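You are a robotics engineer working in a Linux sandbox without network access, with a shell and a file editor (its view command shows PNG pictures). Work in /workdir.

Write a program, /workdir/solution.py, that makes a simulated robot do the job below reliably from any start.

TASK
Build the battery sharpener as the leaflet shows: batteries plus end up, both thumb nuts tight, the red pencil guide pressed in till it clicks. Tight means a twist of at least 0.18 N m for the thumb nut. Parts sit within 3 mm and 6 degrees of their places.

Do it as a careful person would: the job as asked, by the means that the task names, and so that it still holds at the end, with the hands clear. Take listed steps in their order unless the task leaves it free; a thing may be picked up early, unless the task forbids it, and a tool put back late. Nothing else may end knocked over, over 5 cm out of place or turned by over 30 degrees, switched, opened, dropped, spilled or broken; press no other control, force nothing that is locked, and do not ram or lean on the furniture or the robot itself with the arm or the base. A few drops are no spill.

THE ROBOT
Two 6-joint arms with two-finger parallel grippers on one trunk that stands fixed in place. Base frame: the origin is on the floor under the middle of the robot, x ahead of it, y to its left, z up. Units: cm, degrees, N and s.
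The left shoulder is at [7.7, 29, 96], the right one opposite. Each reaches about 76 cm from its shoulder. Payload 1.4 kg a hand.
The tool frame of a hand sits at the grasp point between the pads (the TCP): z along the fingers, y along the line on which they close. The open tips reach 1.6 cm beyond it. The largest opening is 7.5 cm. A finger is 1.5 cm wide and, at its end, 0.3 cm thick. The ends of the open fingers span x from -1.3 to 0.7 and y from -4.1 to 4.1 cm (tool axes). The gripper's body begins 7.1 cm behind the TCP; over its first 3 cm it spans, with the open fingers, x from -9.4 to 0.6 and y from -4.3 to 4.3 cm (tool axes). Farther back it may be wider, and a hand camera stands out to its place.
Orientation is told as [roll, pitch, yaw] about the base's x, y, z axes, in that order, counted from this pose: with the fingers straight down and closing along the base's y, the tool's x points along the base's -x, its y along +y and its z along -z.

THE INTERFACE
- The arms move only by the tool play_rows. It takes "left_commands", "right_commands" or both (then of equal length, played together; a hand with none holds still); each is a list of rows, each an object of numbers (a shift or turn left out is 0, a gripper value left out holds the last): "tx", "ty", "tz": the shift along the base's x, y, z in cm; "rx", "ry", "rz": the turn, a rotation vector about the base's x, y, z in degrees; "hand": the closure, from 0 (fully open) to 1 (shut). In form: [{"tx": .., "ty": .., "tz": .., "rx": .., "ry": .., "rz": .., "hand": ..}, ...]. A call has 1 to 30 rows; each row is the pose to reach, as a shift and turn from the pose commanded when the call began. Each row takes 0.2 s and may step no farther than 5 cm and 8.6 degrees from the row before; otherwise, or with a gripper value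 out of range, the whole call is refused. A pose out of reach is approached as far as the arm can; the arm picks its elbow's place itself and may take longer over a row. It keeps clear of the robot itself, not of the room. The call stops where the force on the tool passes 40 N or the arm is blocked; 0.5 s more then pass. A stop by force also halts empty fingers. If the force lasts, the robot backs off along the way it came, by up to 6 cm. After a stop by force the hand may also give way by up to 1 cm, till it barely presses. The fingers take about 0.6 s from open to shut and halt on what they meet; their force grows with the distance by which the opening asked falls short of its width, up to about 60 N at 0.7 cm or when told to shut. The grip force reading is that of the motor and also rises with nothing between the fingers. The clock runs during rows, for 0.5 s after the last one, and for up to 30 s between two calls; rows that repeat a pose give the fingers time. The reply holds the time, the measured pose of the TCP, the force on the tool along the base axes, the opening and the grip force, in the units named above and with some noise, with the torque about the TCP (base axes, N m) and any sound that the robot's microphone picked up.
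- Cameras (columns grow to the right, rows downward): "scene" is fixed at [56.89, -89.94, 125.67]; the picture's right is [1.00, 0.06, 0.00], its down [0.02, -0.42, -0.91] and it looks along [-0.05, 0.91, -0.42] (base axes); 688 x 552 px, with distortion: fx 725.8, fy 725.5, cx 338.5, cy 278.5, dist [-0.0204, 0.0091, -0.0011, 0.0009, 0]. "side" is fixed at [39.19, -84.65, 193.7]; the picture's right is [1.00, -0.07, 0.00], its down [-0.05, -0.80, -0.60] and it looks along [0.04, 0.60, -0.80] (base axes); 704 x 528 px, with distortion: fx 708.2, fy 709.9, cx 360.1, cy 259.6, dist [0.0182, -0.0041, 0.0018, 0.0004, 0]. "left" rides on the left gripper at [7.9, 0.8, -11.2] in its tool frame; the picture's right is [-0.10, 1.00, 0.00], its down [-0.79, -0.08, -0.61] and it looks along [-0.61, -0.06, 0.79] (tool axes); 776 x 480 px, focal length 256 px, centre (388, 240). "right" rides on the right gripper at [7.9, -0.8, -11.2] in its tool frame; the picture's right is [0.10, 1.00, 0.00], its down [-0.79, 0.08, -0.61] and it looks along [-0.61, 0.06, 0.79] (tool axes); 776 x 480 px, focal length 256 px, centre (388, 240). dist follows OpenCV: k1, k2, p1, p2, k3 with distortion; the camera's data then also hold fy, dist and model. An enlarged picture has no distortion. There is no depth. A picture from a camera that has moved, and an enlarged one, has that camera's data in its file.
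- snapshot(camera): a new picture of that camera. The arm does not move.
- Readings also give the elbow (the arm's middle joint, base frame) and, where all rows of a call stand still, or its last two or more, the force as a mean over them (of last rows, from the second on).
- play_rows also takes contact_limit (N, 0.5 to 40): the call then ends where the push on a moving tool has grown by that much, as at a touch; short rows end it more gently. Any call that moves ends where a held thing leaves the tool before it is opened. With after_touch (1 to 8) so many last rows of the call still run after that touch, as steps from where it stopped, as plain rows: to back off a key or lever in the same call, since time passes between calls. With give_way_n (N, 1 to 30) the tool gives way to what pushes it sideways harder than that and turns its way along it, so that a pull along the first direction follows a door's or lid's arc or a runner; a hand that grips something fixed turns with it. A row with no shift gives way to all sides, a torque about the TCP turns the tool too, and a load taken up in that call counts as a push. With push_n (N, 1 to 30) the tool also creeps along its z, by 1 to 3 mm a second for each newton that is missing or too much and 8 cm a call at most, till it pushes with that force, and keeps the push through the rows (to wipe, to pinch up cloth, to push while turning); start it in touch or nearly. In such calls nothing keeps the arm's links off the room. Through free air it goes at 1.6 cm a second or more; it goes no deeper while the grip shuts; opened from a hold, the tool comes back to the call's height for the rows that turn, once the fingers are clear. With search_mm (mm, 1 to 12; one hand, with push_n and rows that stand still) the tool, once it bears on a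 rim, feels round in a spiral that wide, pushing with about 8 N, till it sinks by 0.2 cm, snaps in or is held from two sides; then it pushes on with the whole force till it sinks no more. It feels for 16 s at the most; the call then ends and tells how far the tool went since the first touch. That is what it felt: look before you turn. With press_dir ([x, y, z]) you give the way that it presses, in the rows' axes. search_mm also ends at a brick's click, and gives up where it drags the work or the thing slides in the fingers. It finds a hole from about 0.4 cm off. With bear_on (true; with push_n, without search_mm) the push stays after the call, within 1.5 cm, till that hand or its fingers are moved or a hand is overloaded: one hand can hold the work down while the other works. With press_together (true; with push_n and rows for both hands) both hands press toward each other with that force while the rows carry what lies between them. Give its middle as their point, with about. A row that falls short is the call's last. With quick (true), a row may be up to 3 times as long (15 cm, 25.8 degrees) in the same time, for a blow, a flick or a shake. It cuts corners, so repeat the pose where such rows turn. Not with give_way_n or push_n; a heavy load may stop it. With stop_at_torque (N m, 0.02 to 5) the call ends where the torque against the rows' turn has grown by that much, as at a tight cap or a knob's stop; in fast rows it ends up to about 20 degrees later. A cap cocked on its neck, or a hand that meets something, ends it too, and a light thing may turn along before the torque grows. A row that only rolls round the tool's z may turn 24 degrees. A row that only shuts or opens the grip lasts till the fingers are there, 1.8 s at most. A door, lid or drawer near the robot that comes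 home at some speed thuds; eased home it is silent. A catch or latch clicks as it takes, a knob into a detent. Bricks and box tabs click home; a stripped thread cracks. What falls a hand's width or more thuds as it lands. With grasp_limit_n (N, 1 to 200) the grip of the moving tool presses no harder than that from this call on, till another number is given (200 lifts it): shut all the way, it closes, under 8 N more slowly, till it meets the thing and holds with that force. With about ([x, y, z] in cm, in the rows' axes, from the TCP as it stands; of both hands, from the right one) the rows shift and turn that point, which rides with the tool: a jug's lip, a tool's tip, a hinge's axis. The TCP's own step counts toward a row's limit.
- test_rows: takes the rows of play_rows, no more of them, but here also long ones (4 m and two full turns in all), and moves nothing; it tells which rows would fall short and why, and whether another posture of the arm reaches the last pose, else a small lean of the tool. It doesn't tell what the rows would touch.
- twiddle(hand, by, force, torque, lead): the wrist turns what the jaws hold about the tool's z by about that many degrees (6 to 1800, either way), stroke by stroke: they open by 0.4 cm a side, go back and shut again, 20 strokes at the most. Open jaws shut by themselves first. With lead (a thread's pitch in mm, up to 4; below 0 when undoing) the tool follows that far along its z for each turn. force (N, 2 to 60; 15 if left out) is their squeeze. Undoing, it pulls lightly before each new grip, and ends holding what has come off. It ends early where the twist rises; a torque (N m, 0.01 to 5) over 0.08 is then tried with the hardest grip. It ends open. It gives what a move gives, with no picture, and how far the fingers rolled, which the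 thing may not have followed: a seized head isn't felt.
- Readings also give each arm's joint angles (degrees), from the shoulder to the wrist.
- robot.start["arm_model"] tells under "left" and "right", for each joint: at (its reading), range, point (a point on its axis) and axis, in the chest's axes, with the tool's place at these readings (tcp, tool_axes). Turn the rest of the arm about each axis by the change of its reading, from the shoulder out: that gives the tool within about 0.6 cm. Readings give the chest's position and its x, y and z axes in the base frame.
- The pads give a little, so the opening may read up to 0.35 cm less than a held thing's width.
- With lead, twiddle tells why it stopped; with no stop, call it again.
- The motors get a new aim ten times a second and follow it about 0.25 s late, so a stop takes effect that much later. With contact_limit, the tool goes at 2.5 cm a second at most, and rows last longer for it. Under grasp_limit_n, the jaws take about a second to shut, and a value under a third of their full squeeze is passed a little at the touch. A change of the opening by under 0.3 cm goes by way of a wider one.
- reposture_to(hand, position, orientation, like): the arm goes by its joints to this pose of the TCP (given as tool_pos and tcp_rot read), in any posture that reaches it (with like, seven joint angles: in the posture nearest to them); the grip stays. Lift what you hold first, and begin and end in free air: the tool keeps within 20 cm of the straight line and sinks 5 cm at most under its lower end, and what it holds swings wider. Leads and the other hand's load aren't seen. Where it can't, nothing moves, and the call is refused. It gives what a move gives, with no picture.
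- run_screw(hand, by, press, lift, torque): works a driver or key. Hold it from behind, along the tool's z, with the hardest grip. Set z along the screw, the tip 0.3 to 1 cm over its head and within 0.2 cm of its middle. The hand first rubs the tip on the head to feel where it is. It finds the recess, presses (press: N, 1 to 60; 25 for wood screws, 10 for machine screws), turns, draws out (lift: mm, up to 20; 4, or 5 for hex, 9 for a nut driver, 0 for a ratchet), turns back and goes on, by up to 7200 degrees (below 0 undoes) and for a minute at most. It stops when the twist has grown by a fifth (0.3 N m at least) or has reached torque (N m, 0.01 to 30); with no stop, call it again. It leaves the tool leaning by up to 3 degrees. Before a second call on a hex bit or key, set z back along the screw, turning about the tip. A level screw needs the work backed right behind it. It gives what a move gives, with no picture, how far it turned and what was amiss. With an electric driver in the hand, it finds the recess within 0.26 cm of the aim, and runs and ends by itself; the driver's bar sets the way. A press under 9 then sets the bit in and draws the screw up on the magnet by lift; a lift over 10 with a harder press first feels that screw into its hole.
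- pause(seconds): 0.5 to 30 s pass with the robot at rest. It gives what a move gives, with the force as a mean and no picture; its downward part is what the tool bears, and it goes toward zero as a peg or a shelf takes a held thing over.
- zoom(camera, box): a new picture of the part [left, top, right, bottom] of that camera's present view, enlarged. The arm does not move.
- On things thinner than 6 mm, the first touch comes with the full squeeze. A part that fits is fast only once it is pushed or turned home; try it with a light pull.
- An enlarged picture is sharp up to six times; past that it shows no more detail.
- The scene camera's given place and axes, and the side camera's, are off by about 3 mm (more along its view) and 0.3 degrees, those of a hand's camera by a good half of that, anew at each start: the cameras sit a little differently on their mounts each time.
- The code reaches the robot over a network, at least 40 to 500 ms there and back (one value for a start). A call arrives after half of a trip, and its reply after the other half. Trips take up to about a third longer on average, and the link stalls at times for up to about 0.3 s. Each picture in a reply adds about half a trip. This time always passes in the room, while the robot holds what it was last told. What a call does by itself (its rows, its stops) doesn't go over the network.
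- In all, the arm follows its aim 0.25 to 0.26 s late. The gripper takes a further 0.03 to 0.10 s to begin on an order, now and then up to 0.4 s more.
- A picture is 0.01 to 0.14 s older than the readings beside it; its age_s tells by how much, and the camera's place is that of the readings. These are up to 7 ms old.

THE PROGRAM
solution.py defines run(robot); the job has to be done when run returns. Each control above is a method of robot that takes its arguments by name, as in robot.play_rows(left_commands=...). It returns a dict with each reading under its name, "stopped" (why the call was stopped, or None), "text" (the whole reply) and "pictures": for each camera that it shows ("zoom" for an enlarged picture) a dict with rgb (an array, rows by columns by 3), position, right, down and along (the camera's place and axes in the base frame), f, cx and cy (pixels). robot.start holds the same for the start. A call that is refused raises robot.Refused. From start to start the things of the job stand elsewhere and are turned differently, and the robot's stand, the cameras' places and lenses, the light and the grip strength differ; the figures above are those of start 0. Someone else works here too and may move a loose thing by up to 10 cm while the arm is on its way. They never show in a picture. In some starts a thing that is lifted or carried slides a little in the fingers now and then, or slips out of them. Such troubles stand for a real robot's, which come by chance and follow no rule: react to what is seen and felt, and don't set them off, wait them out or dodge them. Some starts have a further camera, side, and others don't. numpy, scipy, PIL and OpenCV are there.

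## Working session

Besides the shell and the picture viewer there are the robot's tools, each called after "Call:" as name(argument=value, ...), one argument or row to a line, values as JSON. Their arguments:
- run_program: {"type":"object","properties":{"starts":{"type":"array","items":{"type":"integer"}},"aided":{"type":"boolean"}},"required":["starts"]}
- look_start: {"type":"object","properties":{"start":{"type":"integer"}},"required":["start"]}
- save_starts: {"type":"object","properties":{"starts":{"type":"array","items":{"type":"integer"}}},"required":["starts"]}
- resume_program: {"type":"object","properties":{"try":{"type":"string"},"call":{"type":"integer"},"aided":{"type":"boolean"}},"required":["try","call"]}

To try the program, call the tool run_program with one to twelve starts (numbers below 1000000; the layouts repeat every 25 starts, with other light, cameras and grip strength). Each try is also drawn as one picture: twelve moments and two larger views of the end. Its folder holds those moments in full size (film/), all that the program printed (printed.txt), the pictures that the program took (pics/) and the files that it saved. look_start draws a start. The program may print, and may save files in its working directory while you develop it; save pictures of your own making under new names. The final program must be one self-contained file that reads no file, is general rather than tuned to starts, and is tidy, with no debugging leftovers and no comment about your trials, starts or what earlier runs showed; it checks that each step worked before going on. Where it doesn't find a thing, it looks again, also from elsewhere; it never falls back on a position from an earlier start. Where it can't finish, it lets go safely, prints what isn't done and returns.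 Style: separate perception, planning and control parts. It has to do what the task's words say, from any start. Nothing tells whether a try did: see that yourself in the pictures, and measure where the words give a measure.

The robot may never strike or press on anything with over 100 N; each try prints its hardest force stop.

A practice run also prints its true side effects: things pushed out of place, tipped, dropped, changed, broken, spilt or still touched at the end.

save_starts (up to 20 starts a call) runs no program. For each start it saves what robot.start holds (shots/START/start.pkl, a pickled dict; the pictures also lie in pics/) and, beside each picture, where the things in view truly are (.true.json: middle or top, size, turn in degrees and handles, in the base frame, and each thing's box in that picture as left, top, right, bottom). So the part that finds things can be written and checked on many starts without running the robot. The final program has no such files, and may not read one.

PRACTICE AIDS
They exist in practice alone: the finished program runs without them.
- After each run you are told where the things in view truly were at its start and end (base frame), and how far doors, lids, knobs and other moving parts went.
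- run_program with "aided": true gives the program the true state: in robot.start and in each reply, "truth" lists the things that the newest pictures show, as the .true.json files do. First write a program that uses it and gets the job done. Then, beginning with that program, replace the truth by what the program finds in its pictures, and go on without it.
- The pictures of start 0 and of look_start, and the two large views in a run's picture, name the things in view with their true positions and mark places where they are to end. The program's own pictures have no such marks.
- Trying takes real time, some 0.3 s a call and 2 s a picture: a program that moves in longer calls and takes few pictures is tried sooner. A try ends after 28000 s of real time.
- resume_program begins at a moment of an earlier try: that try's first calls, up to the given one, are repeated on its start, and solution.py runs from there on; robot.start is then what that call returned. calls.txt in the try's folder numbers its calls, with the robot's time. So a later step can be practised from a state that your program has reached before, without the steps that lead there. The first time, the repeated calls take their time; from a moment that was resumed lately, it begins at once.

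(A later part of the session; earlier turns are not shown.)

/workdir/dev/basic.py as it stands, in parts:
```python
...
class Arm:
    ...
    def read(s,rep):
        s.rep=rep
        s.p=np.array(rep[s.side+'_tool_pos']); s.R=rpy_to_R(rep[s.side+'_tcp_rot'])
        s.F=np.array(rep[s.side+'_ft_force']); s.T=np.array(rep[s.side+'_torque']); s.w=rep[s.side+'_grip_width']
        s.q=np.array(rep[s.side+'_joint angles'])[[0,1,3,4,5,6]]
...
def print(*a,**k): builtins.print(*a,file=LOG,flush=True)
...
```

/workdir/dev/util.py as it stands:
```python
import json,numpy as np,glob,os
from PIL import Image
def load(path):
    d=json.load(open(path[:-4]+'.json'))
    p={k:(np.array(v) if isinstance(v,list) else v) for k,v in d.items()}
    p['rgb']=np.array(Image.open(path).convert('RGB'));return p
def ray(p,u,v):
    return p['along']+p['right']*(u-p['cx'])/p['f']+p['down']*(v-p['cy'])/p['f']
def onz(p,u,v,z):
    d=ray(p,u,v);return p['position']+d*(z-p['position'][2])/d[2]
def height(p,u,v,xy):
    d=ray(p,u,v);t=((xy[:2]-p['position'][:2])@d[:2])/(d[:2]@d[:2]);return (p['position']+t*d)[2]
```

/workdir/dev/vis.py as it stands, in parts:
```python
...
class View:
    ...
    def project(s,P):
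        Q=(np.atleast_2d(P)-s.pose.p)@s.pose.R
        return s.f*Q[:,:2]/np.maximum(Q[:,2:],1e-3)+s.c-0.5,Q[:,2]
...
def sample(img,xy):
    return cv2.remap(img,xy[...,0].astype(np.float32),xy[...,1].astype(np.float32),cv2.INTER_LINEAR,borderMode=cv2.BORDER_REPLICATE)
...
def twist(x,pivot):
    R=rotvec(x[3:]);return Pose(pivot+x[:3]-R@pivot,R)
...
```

```bash
mkdir -p /workdir/src; cd /workdir/src; cat > a_geometry.py <<'EOF'
import itertools
from collections import namedtuple

import cv2
import numpy as np
from scipy.spatial import ConvexHull
from scipy.spatial.transform import Rotation

cv2.setNumThreads(1)

# ======================================================================================
# Geometry (cm; degrees where a name says yaw or tilt, else radians)
# ======================================================================================

UP = np.array([0.0, 0.0, 1.0])
FINGERS_DOWN = np.diag([-1.0, 1.0, -1.0])


def turn(vector):
    """Rotation matrix of a rotation vector."""
    return cv2.Rodrigues(np.array(vector, float))[0]


def turn_vector(matrix):
    return Rotation.from_matrix(matrix).as_rotvec()


def unit(vector):
    return np.asarray(vector, float) / (np.linalg.norm(vector) + 1e-12)


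def wrap(degrees):
    return (degrees + 180.0) % 360.0 - 180.0


def heading(vector):
    return float(np.degrees(np.arctan2(vector[1], vector[0])))


def direction(yaw):
    return np.array([np.cos(np.radians(yaw)), np.sin(np.radians(yaw)), 0.0])


class Pose:
    """A rigid placement: position p and axes R."""

    def __init__(self, p=(0, 0, 0), R=None):
        self.p = np.array(p, float)
        self.R = np.eye(3) if R is None else np.array(R, float)

    def __matmul__(self, other):
        return Pose(self.p + self.R @ other.p, self.R @ other.R)

    def __call__(self, points):
        return np.asarray(points) @ self.R.T + self.p

    def inverse(self):
        return Pose(-self.R.T @ self.p, self.R.T)

    def shifted(self, shift):
        return Pose(self.p + shift, self.R)

    def lifted(self, height):
        return self.shifted(UP * height)

    def moved(self, twist, pivot=None):
        """Shifted by twist[:3] and turned by twist[3:] about the pivot (else its own origin)."""
        pivot = self.p if pivot is None else pivot
        R = turn(twist[3:])
        return Pose(pivot + twist[:3] + R @ (self.p - pivot), R @ self.R)

    def twist_to(self, other):
        return np.r_[other.p - self.p, turn_vector(other.R @ self.R.T)]

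    @property
    def yaw(self):
        return heading(self.R[:, 0])

    @property
    def lean(self):
        """Degrees between its z axis and the vertical."""
        return float(np.degrees(np.arccos(np.clip(self.R[2, 2], -1, 1))))


def upright(p, yaw=0.0):
    return Pose(p, turn(UP * np.radians(yaw)))


def tool_pose(p, yaw, tilt):
    """Fingers closing level, leaning by tilt from straight down toward the heading yaw."""
    return Pose(p, turn(UP * np.radians(yaw)) @ turn([0, -np.radians(tilt), 0]) @ FINGERS_DOWN)


def yaw_and_tilt(tool):
    yaw = heading(tool.R[:, 1]) - 90.0
    return wrap(yaw), float(np.degrees(np.arctan2(tool.R[:, 2] @ direction(yaw), -tool.R[2, 2])))


def proper(axes):
    """The rotation matrix nearest to rounded axes (columns)."""
    u, _, vt = np.linalg.svd(np.array(axes, float))
    return u @ vt
EOF
cat > d_chain.py <<'EOF'
from a_geometry import *
# ======================================================================================
# Arm model: kinematics, and the error between the readings and the true hand
# ======================================================================================


class Chain:
    """One arm. Joints: swing, shoulder, elbow (0 is straight), wrist pitch, wrist bend, roll."""

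    # Spread of the error terms: joint zeros, sag under weight, arm's foot, tool's seat.
    ERROR_SPREAD = np.r_[np.radians([2, 3, 4, 4, 3, 3]), np.radians([0.3, 0.5, 0.7, 0.5]),
                         [0.5] * 3, np.radians([0.6] * 3), [0.4] * 3, np.radians([0.5, 0.5, 1.5])]

    def __init__(self, start, side):
        model = start["arm_model"][side]
        real = [i for i, axis in enumerate(model["axis"]) if any(axis)]
        chest = Pose(start["chest position"], proper(np.transpose(start["chest axes"])))
        points = chest(np.array(model["point"])[real])
        axes = np.array(model["axis"])[real] @ chest.R.T
        tool = chest @ Pose(model["tcp"], proper(np.transpose(model["tool_axes"])))
        wrist = points[4] + axes[4] * ((points[3] - points[4]) @ axes[4])
        self.foot = np.r_[points[0, :2], points[1, 2]]
        self.links = np.linalg.norm(np.diff([self.foot, *points[1:4], wrist], axis=0), axis=1)
        self.tip = tool.R.T @ (tool.p - wrist)
        self.errors = np.zeros(len(self.ERROR_SPREAD))
        joints = self.solve(tool)[0]
        signs = np.sign((self.forward(joints)[2] * axes).sum(1))
        travel = np.array(model["range"])[real] - np.array(model["at"])[real, None]
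        self.limits = np.sort(joints[:, None] + signs[:, None] * np.radians(travel), axis=1)
        self.limits[2, 0] = 0.0

    def forward(self, joints):
        """Tool pose, with a point on each joint's axis and the axes."""
        swing, bend, roll = joints[0], joints[4], joints[5]
        out = np.array([np.cos(swing), np.sin(swing), 0.0])
        across = np.array([-out[1], out[0], 0.0])
        pitches = np.r_[np.pi / 2, np.cumsum(joints[1:4])]
        steps = self.links[:, None] * (np.outer(np.sin(pitches), out) + np.outer(np.cos(pitches), UP))
        points = self.foot + np.cumsum(steps, axis=0)
        bent = turn(UP * swing) @ turn([0, pitches[3], 0]) @ turn([bend, 0, 0])
        R = bent @ turn(UP * roll)
        return (Pose(points[3] + R @ self.tip, R), np.vstack([self.foot, points, points[3]]),
                np.array([UP, across, across, across, bent[:, 0], bent[:, 2]]))

    def solve(self, tool):
        """Joints for a tool pose, and by how much the pose lies beyond the stretched arm."""
        offset, upper, fore, wrist = self.links
        x, y, z = tool.p - tool.R @ self.tip - self.foot
        swing = np.arctan2(y, x)
        M = turn(-UP * swing) @ tool.R
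        pitch = np.arctan2(M[0, 2], M[2, 2]) % (2 * np.pi)
        out, up = np.hypot(x, y) - offset - wrist * np.sin(pitch), z - wrist * np.cos(pitch)
        span = np.hypot(out, up)
        elbow = np.arccos(np.clip((span ** 2 - upper ** 2 - fore ** 2) / (2 * upper * fore), -1, 1))
        shoulder = np.arctan2(out, up) - np.arctan2(fore * np.sin(elbow), upper + fore * np.cos(elbow))
        joints = [swing, shoulder, elbow, pitch - shoulder - elbow,
                  np.arcsin(np.clip(-M[1, 2], -1, 1)), np.arctan2(M[1, 0], M[1, 1])]
        return np.array(joints), span - upper - fore

    def joint_error(self, joints, errors):
        levers = np.sin(np.cumsum(joints[1:4]))
        loads = np.cumsum((levers * [7.0, 4.5, 1.0])[::-1])[::-1]
        sag = np.r_[0, errors[6:10] * np.r_[loads - [7.0, 4.0, 0.0], np.sin(joints[4])], 0]
        return errors[:6] + sag

    def mounts(self, errors):
        return Pose().moved(errors[10:16], self.foot), Pose().moved(errors[16:22])

    def true_pose(self, read, errors=None):
        """Where the tool truly is when it reads so."""
        errors = self.errors if errors is None else errors
        joints = self.solve(read)[0]
        foot, seat = self.mounts(errors)
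        rest = self.forward(joints)[0].inverse() @ read
        return foot @ self.forward(joints + self.joint_error(joints, errors))[0] @ rest @ seat

    def joints_for(self, tool):
        """Joint readings that put the tool truly there, and their margin to the limits (degrees)."""
        foot, seat = self.mounts(self.errors)
        true, beyond = self.solve(foot.inverse() @ tool @ seat.inverse())
        joints = true - self.joint_error(true - self.joint_error(true, self.errors), self.errors)
        margins = np.degrees(np.minimum(joints - self.limits[:, 0], self.limits[:, 1] - joints))
        margins[2] = 0.5 * min(margins[2], np.degrees(true[2]))
        return joints, (margins.min() if beyond < 0 else min(margins.min(), -beyond))

    def reading_for(self, tool):
        return self.forward(self.joints_for(tool)[0])[0]
EOF
cat > /tmp/t3.py <<'EOF'
import sys;sys.path[:0]=['/workdir/src','/workdir/dev']
from d_chain import *
import vis,kin,util
import pickle
from scipy.optimize import least_squares
np.set_printoptions(precision=2,suppress=True,linewidth=200)
out=pickle.load(open('/tmp/cal.pkl','rb'));E={}
for st in out:
    s=pickle.load(open('/workdir/shots/%d/start.pkl'%st,'rb'))
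    for side in ('left','right'):
        c=Chain(s,side);D=[d for d in out[st] if d['side']==side and d['score']>.4]
        if st==9:
            print(c.foot,c.links,c.tip,np.degrees(c.limits).T)
            for d in D[:3]: print(d['q'],np.degrees(c.solve(Pose(d['tool'].p,d['tool'].R))[0]))
        W=np.r_[[1/.1]*3,[1/np.radians(.2)]*3]
        def f(x): return np.r_[np.concatenate([c.true_pose(Pose(d['tool'].p,d['tool'].R),x).twist_to(Pose(d['true'].p,d['true'].R))*W for d in D]),x/c.ERROR_SPREAD]
        r=least_squares(f,c.errors,loss='soft_l1');c.errors=r.x;E[st,side]=r.x
        print(st,side,r.fun[:-22].reshape(-1,6).std(0)*[.1,.1,.1,.2,.2,.2],r.x/c.ERROR_SPREAD)
        t=Pose(D[0]['true'].p,D[0]['true'].R);assert abs(c.true_pose(c.reading_for(t)).twist_to(t)).max()<.01
pickle.dump(E,open('/workdir/dev/errors.pkl','wb'))
s=pickle.load(open('/workdir/shots/9/start.pkl','rb'));c=Chain(s,'right');c.errors=E[9,'right']
from PIL import Image
ims=[]
for f,yaw,pl in (('003',0,1),('015',80,0)):
    v=vis.View(util.load('/workdir/runs/004_start9/pics/%s_scene.png'%f))
    T=c.true_pose(tool_pose([30,-48,92],yaw,0))
    a=np.arange(-12,12,1/30);b=np.arange(-22,4,1/30);A,B=np.meshgrid(a,b)
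    for off in ((-3.75,0) if pl else (0.6,)):
        P=np.stack([-A,0*A+off,B] if pl else [0*A+off,A,B],-1)
        uv=v.project(T(P.reshape(-1,3)))[0].reshape(*A.shape,2)
        im=vis.sample(v.rgb,uv);im=(255*(im/255)**.55).astype(np.uint8)
        im[::60]=im[::60]//2+[0,90,90];im[:,::60]=im[:,::60]//2+[0,90,90];im[660]=[255,0,0];im[:,360]=[255,0,0]
        ims.append(im)
Image.fromarray(np.hstack(ims)).save('/tmp/a.png')
EOF
python3 /tmp/t3.py | sed 's/  */ /g'
```

```text
[ 6.02 30. 96.01] [ 2. 26.4 25.23 7.4 ] [ 4.4 -0. 16.62] [[-173.02 -87.99 0. -74.25 -88. -117.99]
 [ 147.98 118.01 161.24 101.75 88. 118.01]]
[ 10.5 9.7 94.9 37.7 72.3 -21.1] [-10.57 9.57 81.28 51.42 17.66 21.06]
[-13.3 15.2 95.1 37.2 81.5 -13.2] [13.3 15.2 81.46 50.9 8.42 13.12]
[ -4.1 -6.7 113. 43. 61.9 -38.6] [ 4.06 -6.74 99.39 56.61 28.1 38.61]
9 left [0.15 0.1 0.13 0.18 0.3 0.28] [-0.14 -0.26 0.1 -0.42 -0.42 0.18 0.29 -0.83 1.27 -1.24 -1.16 -0.45 -0.26 -0.04 0. -0.04 -0.52 -0.08 0.39 0.18 0.12 0.11]
[ 6. -30. 96.01] [ 2. 26.4 25.23 7.4 ] [ 4.41 0.01 16.63] [[-148.03 -88. 0. -74.24 -88. -118. ]
 [ 172.97 118. 161.24 101.76 88. 118. ]]
[ -5. 7. 91.6 78.5 50.9 -85.8] [ -4.97 7.08 77.9 92.21 -39.12 -85.81]
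[ 25.3 13.3 87.5 70.3 70.6 -65.6] [ 25.28 13.33 73.76 84.1 -19.47 -65.57]
[ 39.9 37.1 72. 66.4 124. 82.3] [39.91 37.14 58.25 80.12 33.94 82.27]
9 right [0.07 0.09 0.08 0.11 0.19 0.15] [-0.3 0.5 -0.02 0.63 -0.81 0.45 0.09 0.21 0.57 -1.03 1.72 -0.97 -0.23 0.06 -2.72 -0.09 0.23 -0.23 0.03 0.39 0.22 0.28]
3 left [0.06 0.13 0.12 0.17 0.15 0.11] [ 0.1 0.04 0.1 -0.08 0.06 0.36 0.19 -0.56 1.23 -0.96 0.14 -0.28 0.08 0.21 -0.62 0.03 0.23 -0.17 -0.4 0. -0.04 0.22]
3 right [0.15 0.11 0.32 0.26 0.64 0.15] [ 0.35 0.26 -0.5 1.93 -0.07 1.14 0.19 -0.67 3.68 -1.36 4.64 -1.3 -1.31 0.46 -0.68 0.1 0.65 0.09 0.27 0.47 -0.09 0.37]
0 left [0.11 0.11 0.16 0.19 0.24 0.15] [ 0.62 0.24 -0.31 1.2 1.4 -0.97 0.2 -0.29 1.96 -1.25 2.7 1.68 -0.92 0.09 -0.77 0.16 -0.3 -0.59 1.65 -0.17 0.11 -0.2 ]
0 right [0.12 0.09 0.21 0.26 0.37 0.16] [ 0.12 0.2 -0.01 -0.42 0.09 1.07 0.29 0.08 0.9 -0.79 -1.59 -0.63 0.6 -0.49 -1.74 0.04 0.61 0.46 0.48 0.24 -0.05 0.25]
```

View /tmp/a.png

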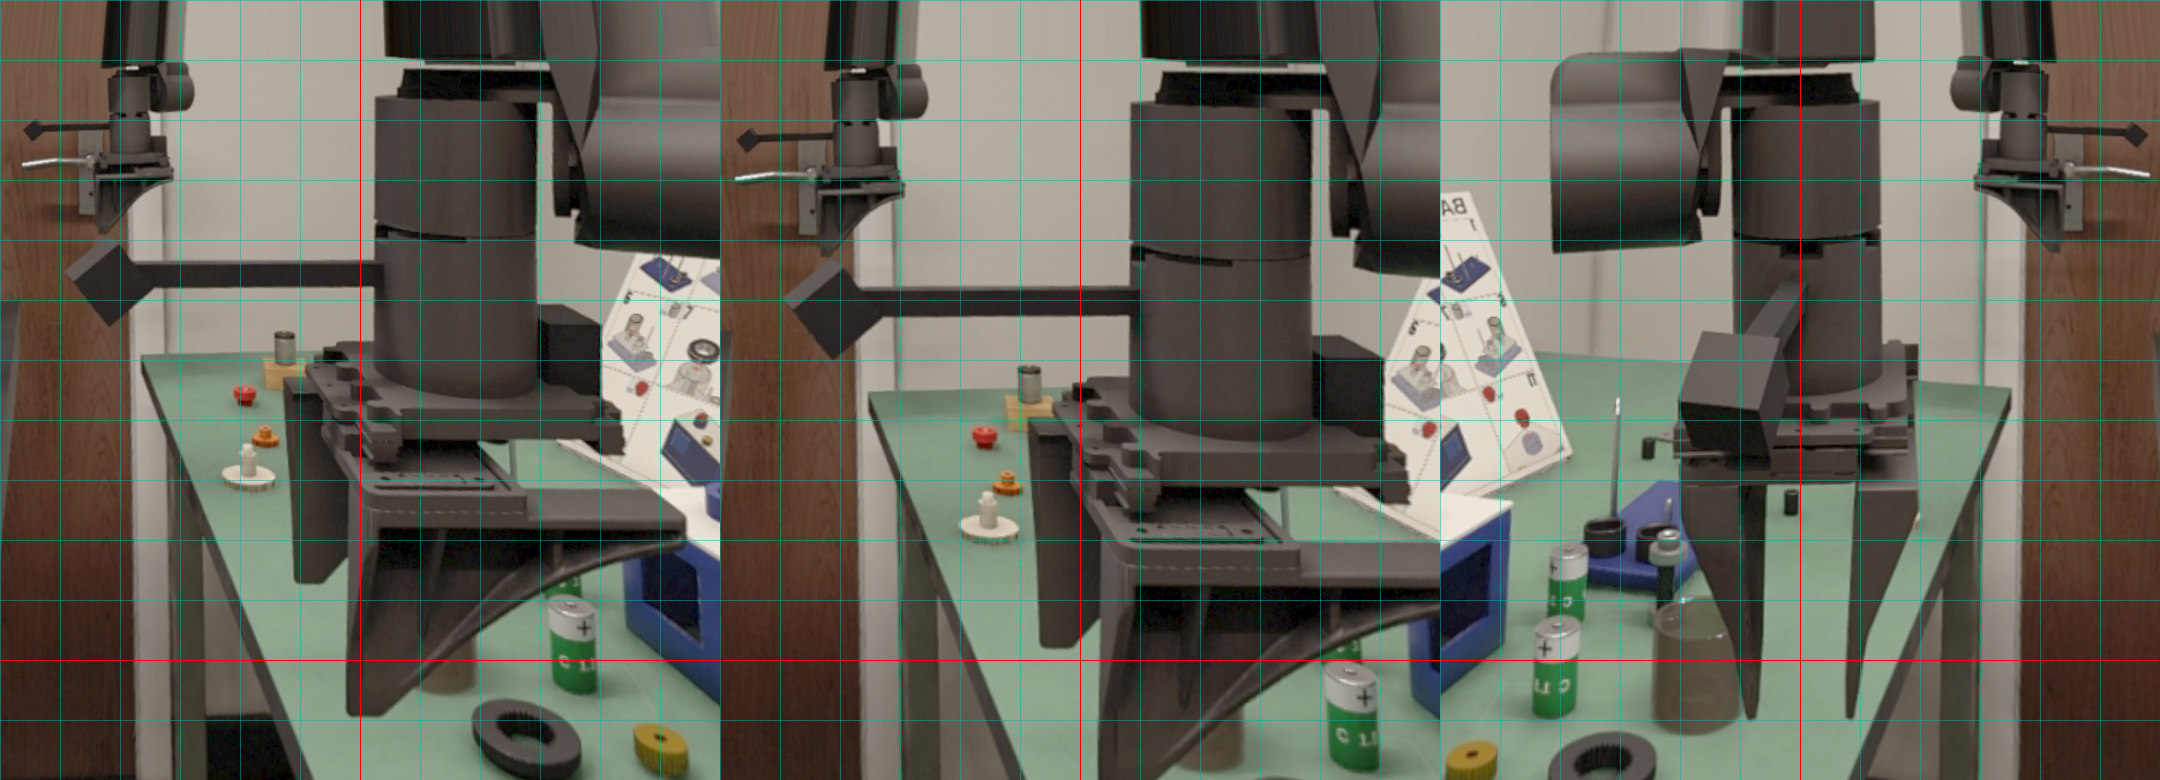

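```bash
cd /workdir/dev; cat > hand0.py <<'EOF'
import sys;sys.path[:0]=['/workdir/src']
from d_chain import *
import pickle,builtins
LOG=open('log.txt','a')
np.set_printoptions(precision=2,suppress=True,linewidth=250)
def print(*a,**k): builtins.print(*a,file=LOG,flush=True)
class Hand:
    def __init__(s,robot,side,st=None):
        s.robot=robot;s.side=side;s.chain=Chain(robot.start,side)
        if st is not None: s.chain.errors=pickle.load(open('/workdir/dev/errors.pkl','rb'))[st,side]
        s.take(robot.start);s.aim=s.read;s.closure=0
        p=robot.start['pictures'][side]
        s.mount=s.read.inverse()@Pose(p['position'],proper(np.transpose([p['right'],p['down'],p['along']])))
    def take(s,r):
        k=s.side;s.rep=r
        s.read=Pose(r[k+'_tool_pos'],Rotation.from_euler('xyz',r[k+'_tcp_rot'],degrees=True).as_matrix()@FINGERS_DOWN)
        s.F=np.array(r[k+'_ft_force']);s.T=np.array(r[k+'_torque']);s.w=r[k+'_grip_width']
    @property
    def pose(s): return s.chain.true_pose(s.read)
    def go(s,goal=None,width=None,step=3,hold=0,tag='',ang=6.5,**kw):
        a=s.chain.true_pose(s.aim);goal=goal or a;t=a.twist_to(goal)
        n=int(max(1,np.ceil(np.linalg.norm(t[:3])/step),np.ceil(np.degrees(np.linalg.norm(t[3:]))/ang)))
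        if width is not None: s.closure=1-width/7.5
        P=[s.chain.reading_for(a.moved(t*min(1,(i+1)/n))) for i in range(n+hold)]
        for i in range(0,len(P),24):
            rows=[dict(zip(['tx','ty','tz','rx','ry','rz'],map(float,s.aim.twist_to(p)*np.r_[1,1,1,[180/np.pi]*3])),hand=s.closure) for p in P[i:i+24]]
            r=s.robot.play_rows(**{s.side+'_commands':rows},**kw);s.take(r);s.aim=s.read if r['stopped'] else P[i:i+24][-1]
            if r['stopped']: break
        e=goal.twist_to(s.pose)
        print('%s t=%.1f goal %s err %s %s F %s T %s w %.2f %s'%(tag,r['time'],goal.p,e[:3],np.degrees(e[3:]),s.F,s.T,s.w,r['stopped'] or ''))
        return r
    def zoom(s,P,margin=1.15):
        cam=s.pose@s.mount;Q=cam.inverse()(np.atleast_2d(P));uv=Q[:,:2]/Q[:,2:]*256.2+(388,240)
        lo,hi=uv.min(0),uv.max(0);c=(lo+hi)/2;w=min(776,max(129,(hi-lo)[0]*margin,(hi-lo)[1]*margin*776/480));h=w*480/776
        l=np.clip(c[0]-w/2,0,776-w);t=np.clip(c[1]-h/2,0,480-h)
        r=s.robot.zoom(camera=s.side,box=[int(l),int(t),int(l+w),int(t+h)])
        return r['pictures']['zoom']
NAMES={'sharpener base':'base','drive gear':'drive','idler gear':'idler','spacer':'spacer','gear deck':'deck','motor':'motor','cutter head':'cutter','shavings cup':'cup','ring gear':'ring','battery':'battery','sharpener hood':'hood','thumb nut':'nut'}
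def things(rep): return [(NAMES.get(t['name'],t['name']),upright([*t['centre'][:2],t['foot_top_z'][0]],t['yaw']),np.array(t['size'])) for t in rep['truth']]
def corners(T,size): return T(np.array([[a*size[0]/2,b*size[1]/2,c*size[2]] for a in(-1,1) for b in(-1,1) for c in(0,1)]))
EOF
cd /workdir; cat > solution.py <<'EOF'
import sys,os,time;sys.path.insert(0,'/workdir/dev')
from hand0 import *
import util
def run(robot):
    s=robot.start;st=int(os.getcwd().split('start')[-1])
    H={k:Hand(robot,k,st) for k in('left','right')}
    TH=things(s);data=[]
    for k,sg in(('left',1),('right',-1)): H[k].go(tool_pose([28,sg*45,100],0,0))
    def rec(h,name,T,size,**kw):
        data.append(dict(name=name,T=T,side=h.side,pic=h.zoom(corners(T,size)),read=h.read,cam=h.pose@h.mount,**kw))
    b=[t for t in TH if t[0]=='base'][0]
    for k in H:
        h=H[k];seen=set()
        for name,T,size in TH:
            d={a:np.linalg.norm((T.p-H[a].chain.foot)[:2]) for a in H}
            if name!='base' and (min(d,key=d.get)!=k or name in seen): continue
            seen.add(name);az=heading(T.p-h.chain.foot);n=0
            for tilt,dy,back in((0,0,0),(30,0,1),(15,45,0),(15,-45,0),(20,0,3),(35,0,6),(35,0,12)):
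                z=max(T.p[2]+size[2]+2.5,82 if tilt>20 else 78)+(4 if name in('base','hood','deck') else 0)
                g=tool_pose(np.r_[T.p[:2],z]-direction(az+dy)*(back+(3 if name=='base' else 0)),az+dy,tilt)
                if h.chain.joints_for(g)[1]<5 or n>=3: continue
                up=tool_pose(np.r_[g.p[:2]-direction(az)[:2]*3,91],az+dy,tilt)
                if h.chain.joints_for(up)[1]<2: continue
                if name!='base' and np.linalg.norm((b[1]([2.2,0,0])-(g.p+direction(az+dy)*4))[:2])<12: g.p[2]=max(g.p[2],88)
                h.go(up);h.go(g,hold=1,tag=name);n+=1
                rec(h,name,T,size);h.go(up)
        if k=='left':
            az=heading(b[1].p-h.chain.foot);g=tool_pose(b[1]([-4.6,-3,8]),az+15,25)
            h.go(g.lifted(8));h.go(g)
            for d in [(.3,0,0)]*2+[(-.3,0,0)]*3+[(0,.3,0)]*2+[(0,-.3,0)]*3+[(0,0,.3)]*2+[(0,0,-.3)]*3:
                g=g.shifted(d);h.go(g,tag='bl');rec(h,'base',b[1],np.array([19,10,3]),test=d)
            h.go(g.lifted(10))
        h.go(tool_pose([28,(1 if k=='left' else -1)*45,100],0,0))
    pickle.dump(data,open('data.pkl','wb'))
EOF
```

```text
(no output)
```

Call:
run_program(
  starts=[9,3],
  aided=true,
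)

```text
start 9: the program ran to its end; ended at 213 s after 193 calls; force stops 0; side effects: none; picture: runs/006_start9/film.png
truly, at the start (base frame, cm): sharpener base middle [56.8, 1.9, 80.0], turned -90.0 degrees; drive gear middle [39.5, 11.0, 75.7], turned -117.0 degrees; idler gear middle [43.7, 21.4, 74.8], turned -128.0 degrees; spacer middle [48.6, 10.6, 75.0], turned -106.0 degrees; spacer middle [62.8, 20.5, 75.0], turned -57.0 degrees; spacer middle [67.4, 21.1, 75.0], turned -70.0 degrees; gear deck middle [64.0, 32.1, 74.9], turned -78.0 degrees; motor middle [51.6, 43.2, 77.8], turned -99.0 degrees; cutter head middle [50.9, -11.0, 77.0], turned -101.0 degrees; shavings cup middle [44.5, -20.5, 76.7], turned -119.0 degrees; ring gear middle [46.4, -28.9, 74.7], turned -88.0 degrees; battery middle [57.7, -12.6, 76.5], turned -64.0 degrees; battery middle [52.8, -22.7, 76.5], turned -87.0 degrees; sharpener hood middle [65.0, -25.9, 79.4], turned -89.0 degrees; thumb nut middle [53.4, -30.2, 74.7], turned -115.0 degrees; thumb nut middle [53.2, -38.4, 74.7], turned -91.0 degrees
truly, at the end (base frame, cm): sharpener base middle [56.8, 1.9, 80.0], turned -90.0 degrees; drive gear middle [39.5, 11.0, 75.7], turned -117.0 degrees; idler gear middle [47.0, 28.3, 74.8], turned -122.0 degrees; spacer middle [48.6, 10.6, 75.0], turned -106.0 degrees; spacer middle [62.8, 20.5, 75.0], turned -57.0 degrees; spacer middle [67.4, 21.1, 75.0], turned -70.0 degrees; gear deck middle [64.0, 32.1, 74.9], turned -78.0 degrees; motor middle [51.6, 43.2, 77.8], turned -99.0 degrees; cutter head middle [50.9, -11.0, 77.0], turned -101.0 degrees; shavings cup middle [44.5, -20.5, 76.7], turned -119.0 degrees; ring gear middle [46.4, -28.9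, 74.7], turned -88.0 degrees; battery middle [57.7, -12.6, 76.5], turned -64.0 degrees; battery middle [52.8, -22.7, 76.5], turned -87.0 degrees; sharpener hood middle [65.8, -25.8, 79.4], turned -87.0 degrees; thumb nut middle [53.4, -30.2, 74.7], turned -115.0 degrees; thumb nut middle [53.2, -38.4, 74.7], turned -91.0 degrees

start 3: the program ran to its end; ended at 228 s after 193 calls; force stops 0; side effects: none; picture: runs/006_start3/film.png
truly, at the start (base frame, cm): sharpener base middle [51.5, -9.6, 80.0], turned -76.0 degrees; drive gear middle [39.7, 5.0, 75.7], turned -84.0 degrees; idler gear middle [29.5, 6.3, 74.8], turned -66.0 degrees; spacer middle [46.0, 6.5, 75.0], turned -82.0 degrees; spacer middle [48.5, 18.3, 75.0], turned -74.0 degrees; spacer middle [35.0, 23.2, 75.0], turned -91.0 degrees; gear deck middle [61.3, 19.5, 74.9], turned -73.0 degrees; motor middle [48.3, 31.7, 77.8], turned -106.0 degrees; cutter head middle [30.4, -19.5, 77.0], turned -62.0 degrees; shavings cup middle [32.7, -34.0, 76.7], turned -69.0 degrees; ring gear middle [33.6, -45.9, 74.7], turned -79.0 degrees; battery middle [57.2, -24.4, 76.5], turned -121.0 degrees; battery middle [45.0, -23.7, 76.5], turned -123.0 degrees; sharpener hood middle [57.3, -38.8, 79.4], turned -74.0 degrees; thumb nut middle [44.4, -34.9, 74.7], turned -78.0 degrees; thumb nut middle [44.4, -45.3, 74.7], turned -71.0 degrees
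truly, at the end (base frame, cm): sharpener base middle [51.5, -9.6, 80.0], turned -76.0 degrees; drive gear middle [39.7, 5.0, 75.7], turned -84.0 degrees; idler gear middle [29.5, 6.3, 74.8], turned -66.0 degrees; spacer middle [46.0, 6.5, 75.0], turned -82.0 degrees; spacer middle [48.5, 18.3, 75.0], turned -74.0 degrees; spacer middle [35.0, 23.2, 75.0], turned -91.0 degrees; gear deck middle [61.3, 19.5, 74.9], turned -73.0 degrees; motor middle [48.3, 31.7, 77.8], turned -106.0 degrees; cutter head middle [30.4, -19.5, 77.0], turned -62.0 degrees; shavings cup middle [32.7, -34.0, 76.7], turned -69.0 degrees; ring gear middle [33.6, -45.9, 74.7], turned -79.0 degrees; battery middle [57.2, -24.4, 76.5], turned -121.0 degrees; battery middle [45.0, -23.7, 76.5], turned -123.0 degrees; sharpener hood middle [57.7, -38.9, 79.4], turned -75.0 degrees; thumb nut middle [44.4, -34.9, 74.7], turned -78.0 degrees; thumb nut middle [44.4, -45.3, 74.7], turned -71.0 degrees
```

```bash
cd /workdir; cat > /tmp/t.py <<'EOF'
import sys;sys.path[:0]=['/workdir/src','/workdir/dev']
from a_geometry import *
import pickle
from PIL import Image
D=pickle.load(open('runs/006_start9/data.pkl','rb'))
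print([(i,d['name'],round(d['pic']['f'])) for i,d in enumerate(D) if 'test' not in d])
seen={};ims=[]
for d in D:
    seen[d['name']]=seen.get(d['name'],0)+1
    if seen[d['name']]==2 and 'test' not in d: ims.append((255*(d['pic']['rgb'][::-1,::-1]/255)**.7).astype(np.uint8)[:,88:688])
while len(ims)%4: ims.append(ims[0]*0)
Image.fromarray(np.vstack([np.hstack(ims[i:i+4]) for i in range(0,len(ims),4)])).resize((1920,1152),Image.LANCZOS).save('/tmp/a.png')
EOF
python3 /tmp/t.py; grep -B1 -A2 "^hood\|^idler" runs/006_start9/log.txt | sed 's/  */ /g' | cut -c1-150 | head -24
```

```text
[(0, 'base', 342), (1, 'base', 442), (2, 'base', 441), (3, 'drive', 1080), (4, 'drive', 1041), (5, 'drive', 885), (6, 'idler', 1537), (7, 'idler', 1537), (8, 'idler', 1537), (9, 'spacer', 1541), (10, 'spacer', 1537), (11, 'spacer', 1541), (12, 'deck', 609), (13, 'deck', 764), (14, 'deck', 891), (15, 'motor', 939), (16, 'motor', 1033), (17, 'motor', 1030), (33, 'base', 328), (34, 'base', 428), (35, 'base', 580), (36, 'cutter', 1042), (37, 'cutter', 1472), (38, 'cutter', 1171), (39, 'cup', 768), (40, 'cup', 711), (41, 'cup', 842), (42, 'ring', 1117), (43, 'ring', 1220), (44, 'ring', 911), (45, 'battery', 1334), (46, 'battery', 1430), (47, 'battery', 1529), (48, 'hood', 398), (49, 'hood', 501), (50, 'hood', 676), (51, 'nut', 1537), (52, 'nut', 1537), (53, 'nut', 1541)]
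 t=32.7 goal [40.78 22.07 91. ] err [-0.12 -0.17 0.07] [ 0.05 -0.37 0.25] F [-5.6 2.1 -1.2] T [ 0.04 -0.01 0.01] w 7.49 
idler t=34.5 goal [43.7 21.4 78.2] err [-0.01 -0.09 0.02] [0.14 0.01 0.25] F [-3.7 1. 0.5] T [ 0.02 -0.01 0.04] w 7.49 
 t=36.2 goal [40.78 22.07 91. ] err [ 0.05 0.22 -0.14] [ 0.12 -0.16 0.15] F [ 4.8 -1.2 0.6] T [-0.03 -0.06 0.02] w 7.49 
 t=37.8 goal [39.8 22.29 91. ] err [ 0.02 -0.03 -0.01] [ 0.09 0.22 -0.02] F [ 4. -1. 0.9] T [0.03 0.06 0.06] w 7.49 
idler t=39.3 goal [42.73 21.62 82. ] err [ 0.02 -0.16 0.17] [-0.02 0.15 -0.07] F [0.8 0.7 1.5] T [0.01 0.02 0.01] w 7.49 
 t=40.8 goal [39.8 22.29 91. ] err [-0.02 0.19 -0.11] [0.16 0.11 0.13] F [-0.3 -0.1 -1.5] T [ 0. -0.04 0. ] w 7.49 
 t=43.0 goal [40.78 22.07 91. ] err [-0.11 -0.1 0.01] [ 0.01 -0.19 -0.31] F [-2.8 0.6 -0.7] T [-0.03 0. -0.05] w 7.49 
idler t=44.8 goal [43.7 21.4 78.2] err [-0.21 -0.05 0.09] [-0.07 0.1 -0.06] F [-3.6 0. 2.6] T [0.03 0.06 0.04] w 7.49 
 t=46.5 goal [40.78 22.07 91. ] err [-0.2 -0.11 -0.29] [-0.12 -0.16 -0.24] F [-0.4 -0.7 -2. ] T [ 0.03 -0.03 0.02] w 7.49 
 t=48.8 goal [44.96 12.26 91. ] err [-0.01 0.16 0. ] [0.19 0.33 0.12] F [-4.7 1.5 -1.4] T [ 0.05 -0.04 0.06] w 7.49 
--
 t=185.7 goal [ 61.01 -26.18 91. ] err [-0.11 -0.05 0.15] [ 0.08 -0.21 0.25] F [-11. -1.3 -1.7] T [ 0.04 -0.05 0.09] w 7.49 
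hood t=186.9 goal [ 64. -25.97 91.4 ] err [-0.25 0.03 0.09] [-0.03 -0. 0.2 ] F [-9.4 -1.4 -2.4] T [0.02 0.02 0.03] w 7.49 
 t=188.0 goal [ 61.01 -26.18 91. ] err [-0.16 0.11 0.14] [ 0.04 -0. 0.15] F [10.7 1. 1.2] T [0.03 0.05 0.02] w 7.49 
 t=189.0 goal [ 56.02 -26.52 91. ] err [-0.21 0.1 -0.16] [0.02 0.27 0.15] F [7. 0.2 0.1] T [-0.03 0.08 0. ] w 7.49 
hood t=190.2 goal [ 59.01 -26.32 91.4 ] err [-0.18 0.07 -0. ] [ 0.07 -0.1 0.15] F [-5.6 -0.6 -0.8] T [-0.01 -0.05 -0.02] w 7.49 
 t=191.2 goal [ 56.02 -26.52 91. ] err [-0.23 0.04 -0.26] [0.03 0.27 0.15] F [ 8. 0.2 -1.3] T [ 0.02 0.07 -0.03] w 7.49 
 t=192.2 goal [ 50.04 -26.94 91. ] err [-0.13 0.14 -0.02] [0.01 0.23 0.15] F [ 6.1 0.1 -0.6] T [-0.07 0. 0.03] w 7.49 
hood t=193.4 goal [ 53.03 -26.73 91.4 ] err [-0.12 0.04 0.09] [ 0.06 -0.05 0.15] F [-1.6 -0.1 -0.6] T [-0.05 -0.04 0. ] w 7.49 
 t=194.4 goal [ 50.04 -26.94 91. ] err [-0.08 0.05 -0.07] [0.01 0.33 0.05] F [6.6 0.9 0.5] T [-0.02 0.06 -0.01] w 7.49 
 t=196.2 goal [ 50.4 -30.19 91. ] err [-0.2 0.2 -0.04] [-0.08 0.06 0.1 ] F [-9.6 -0.2 -1.6] T [ 0.04 -0.08 0.02] w 7.49 
```

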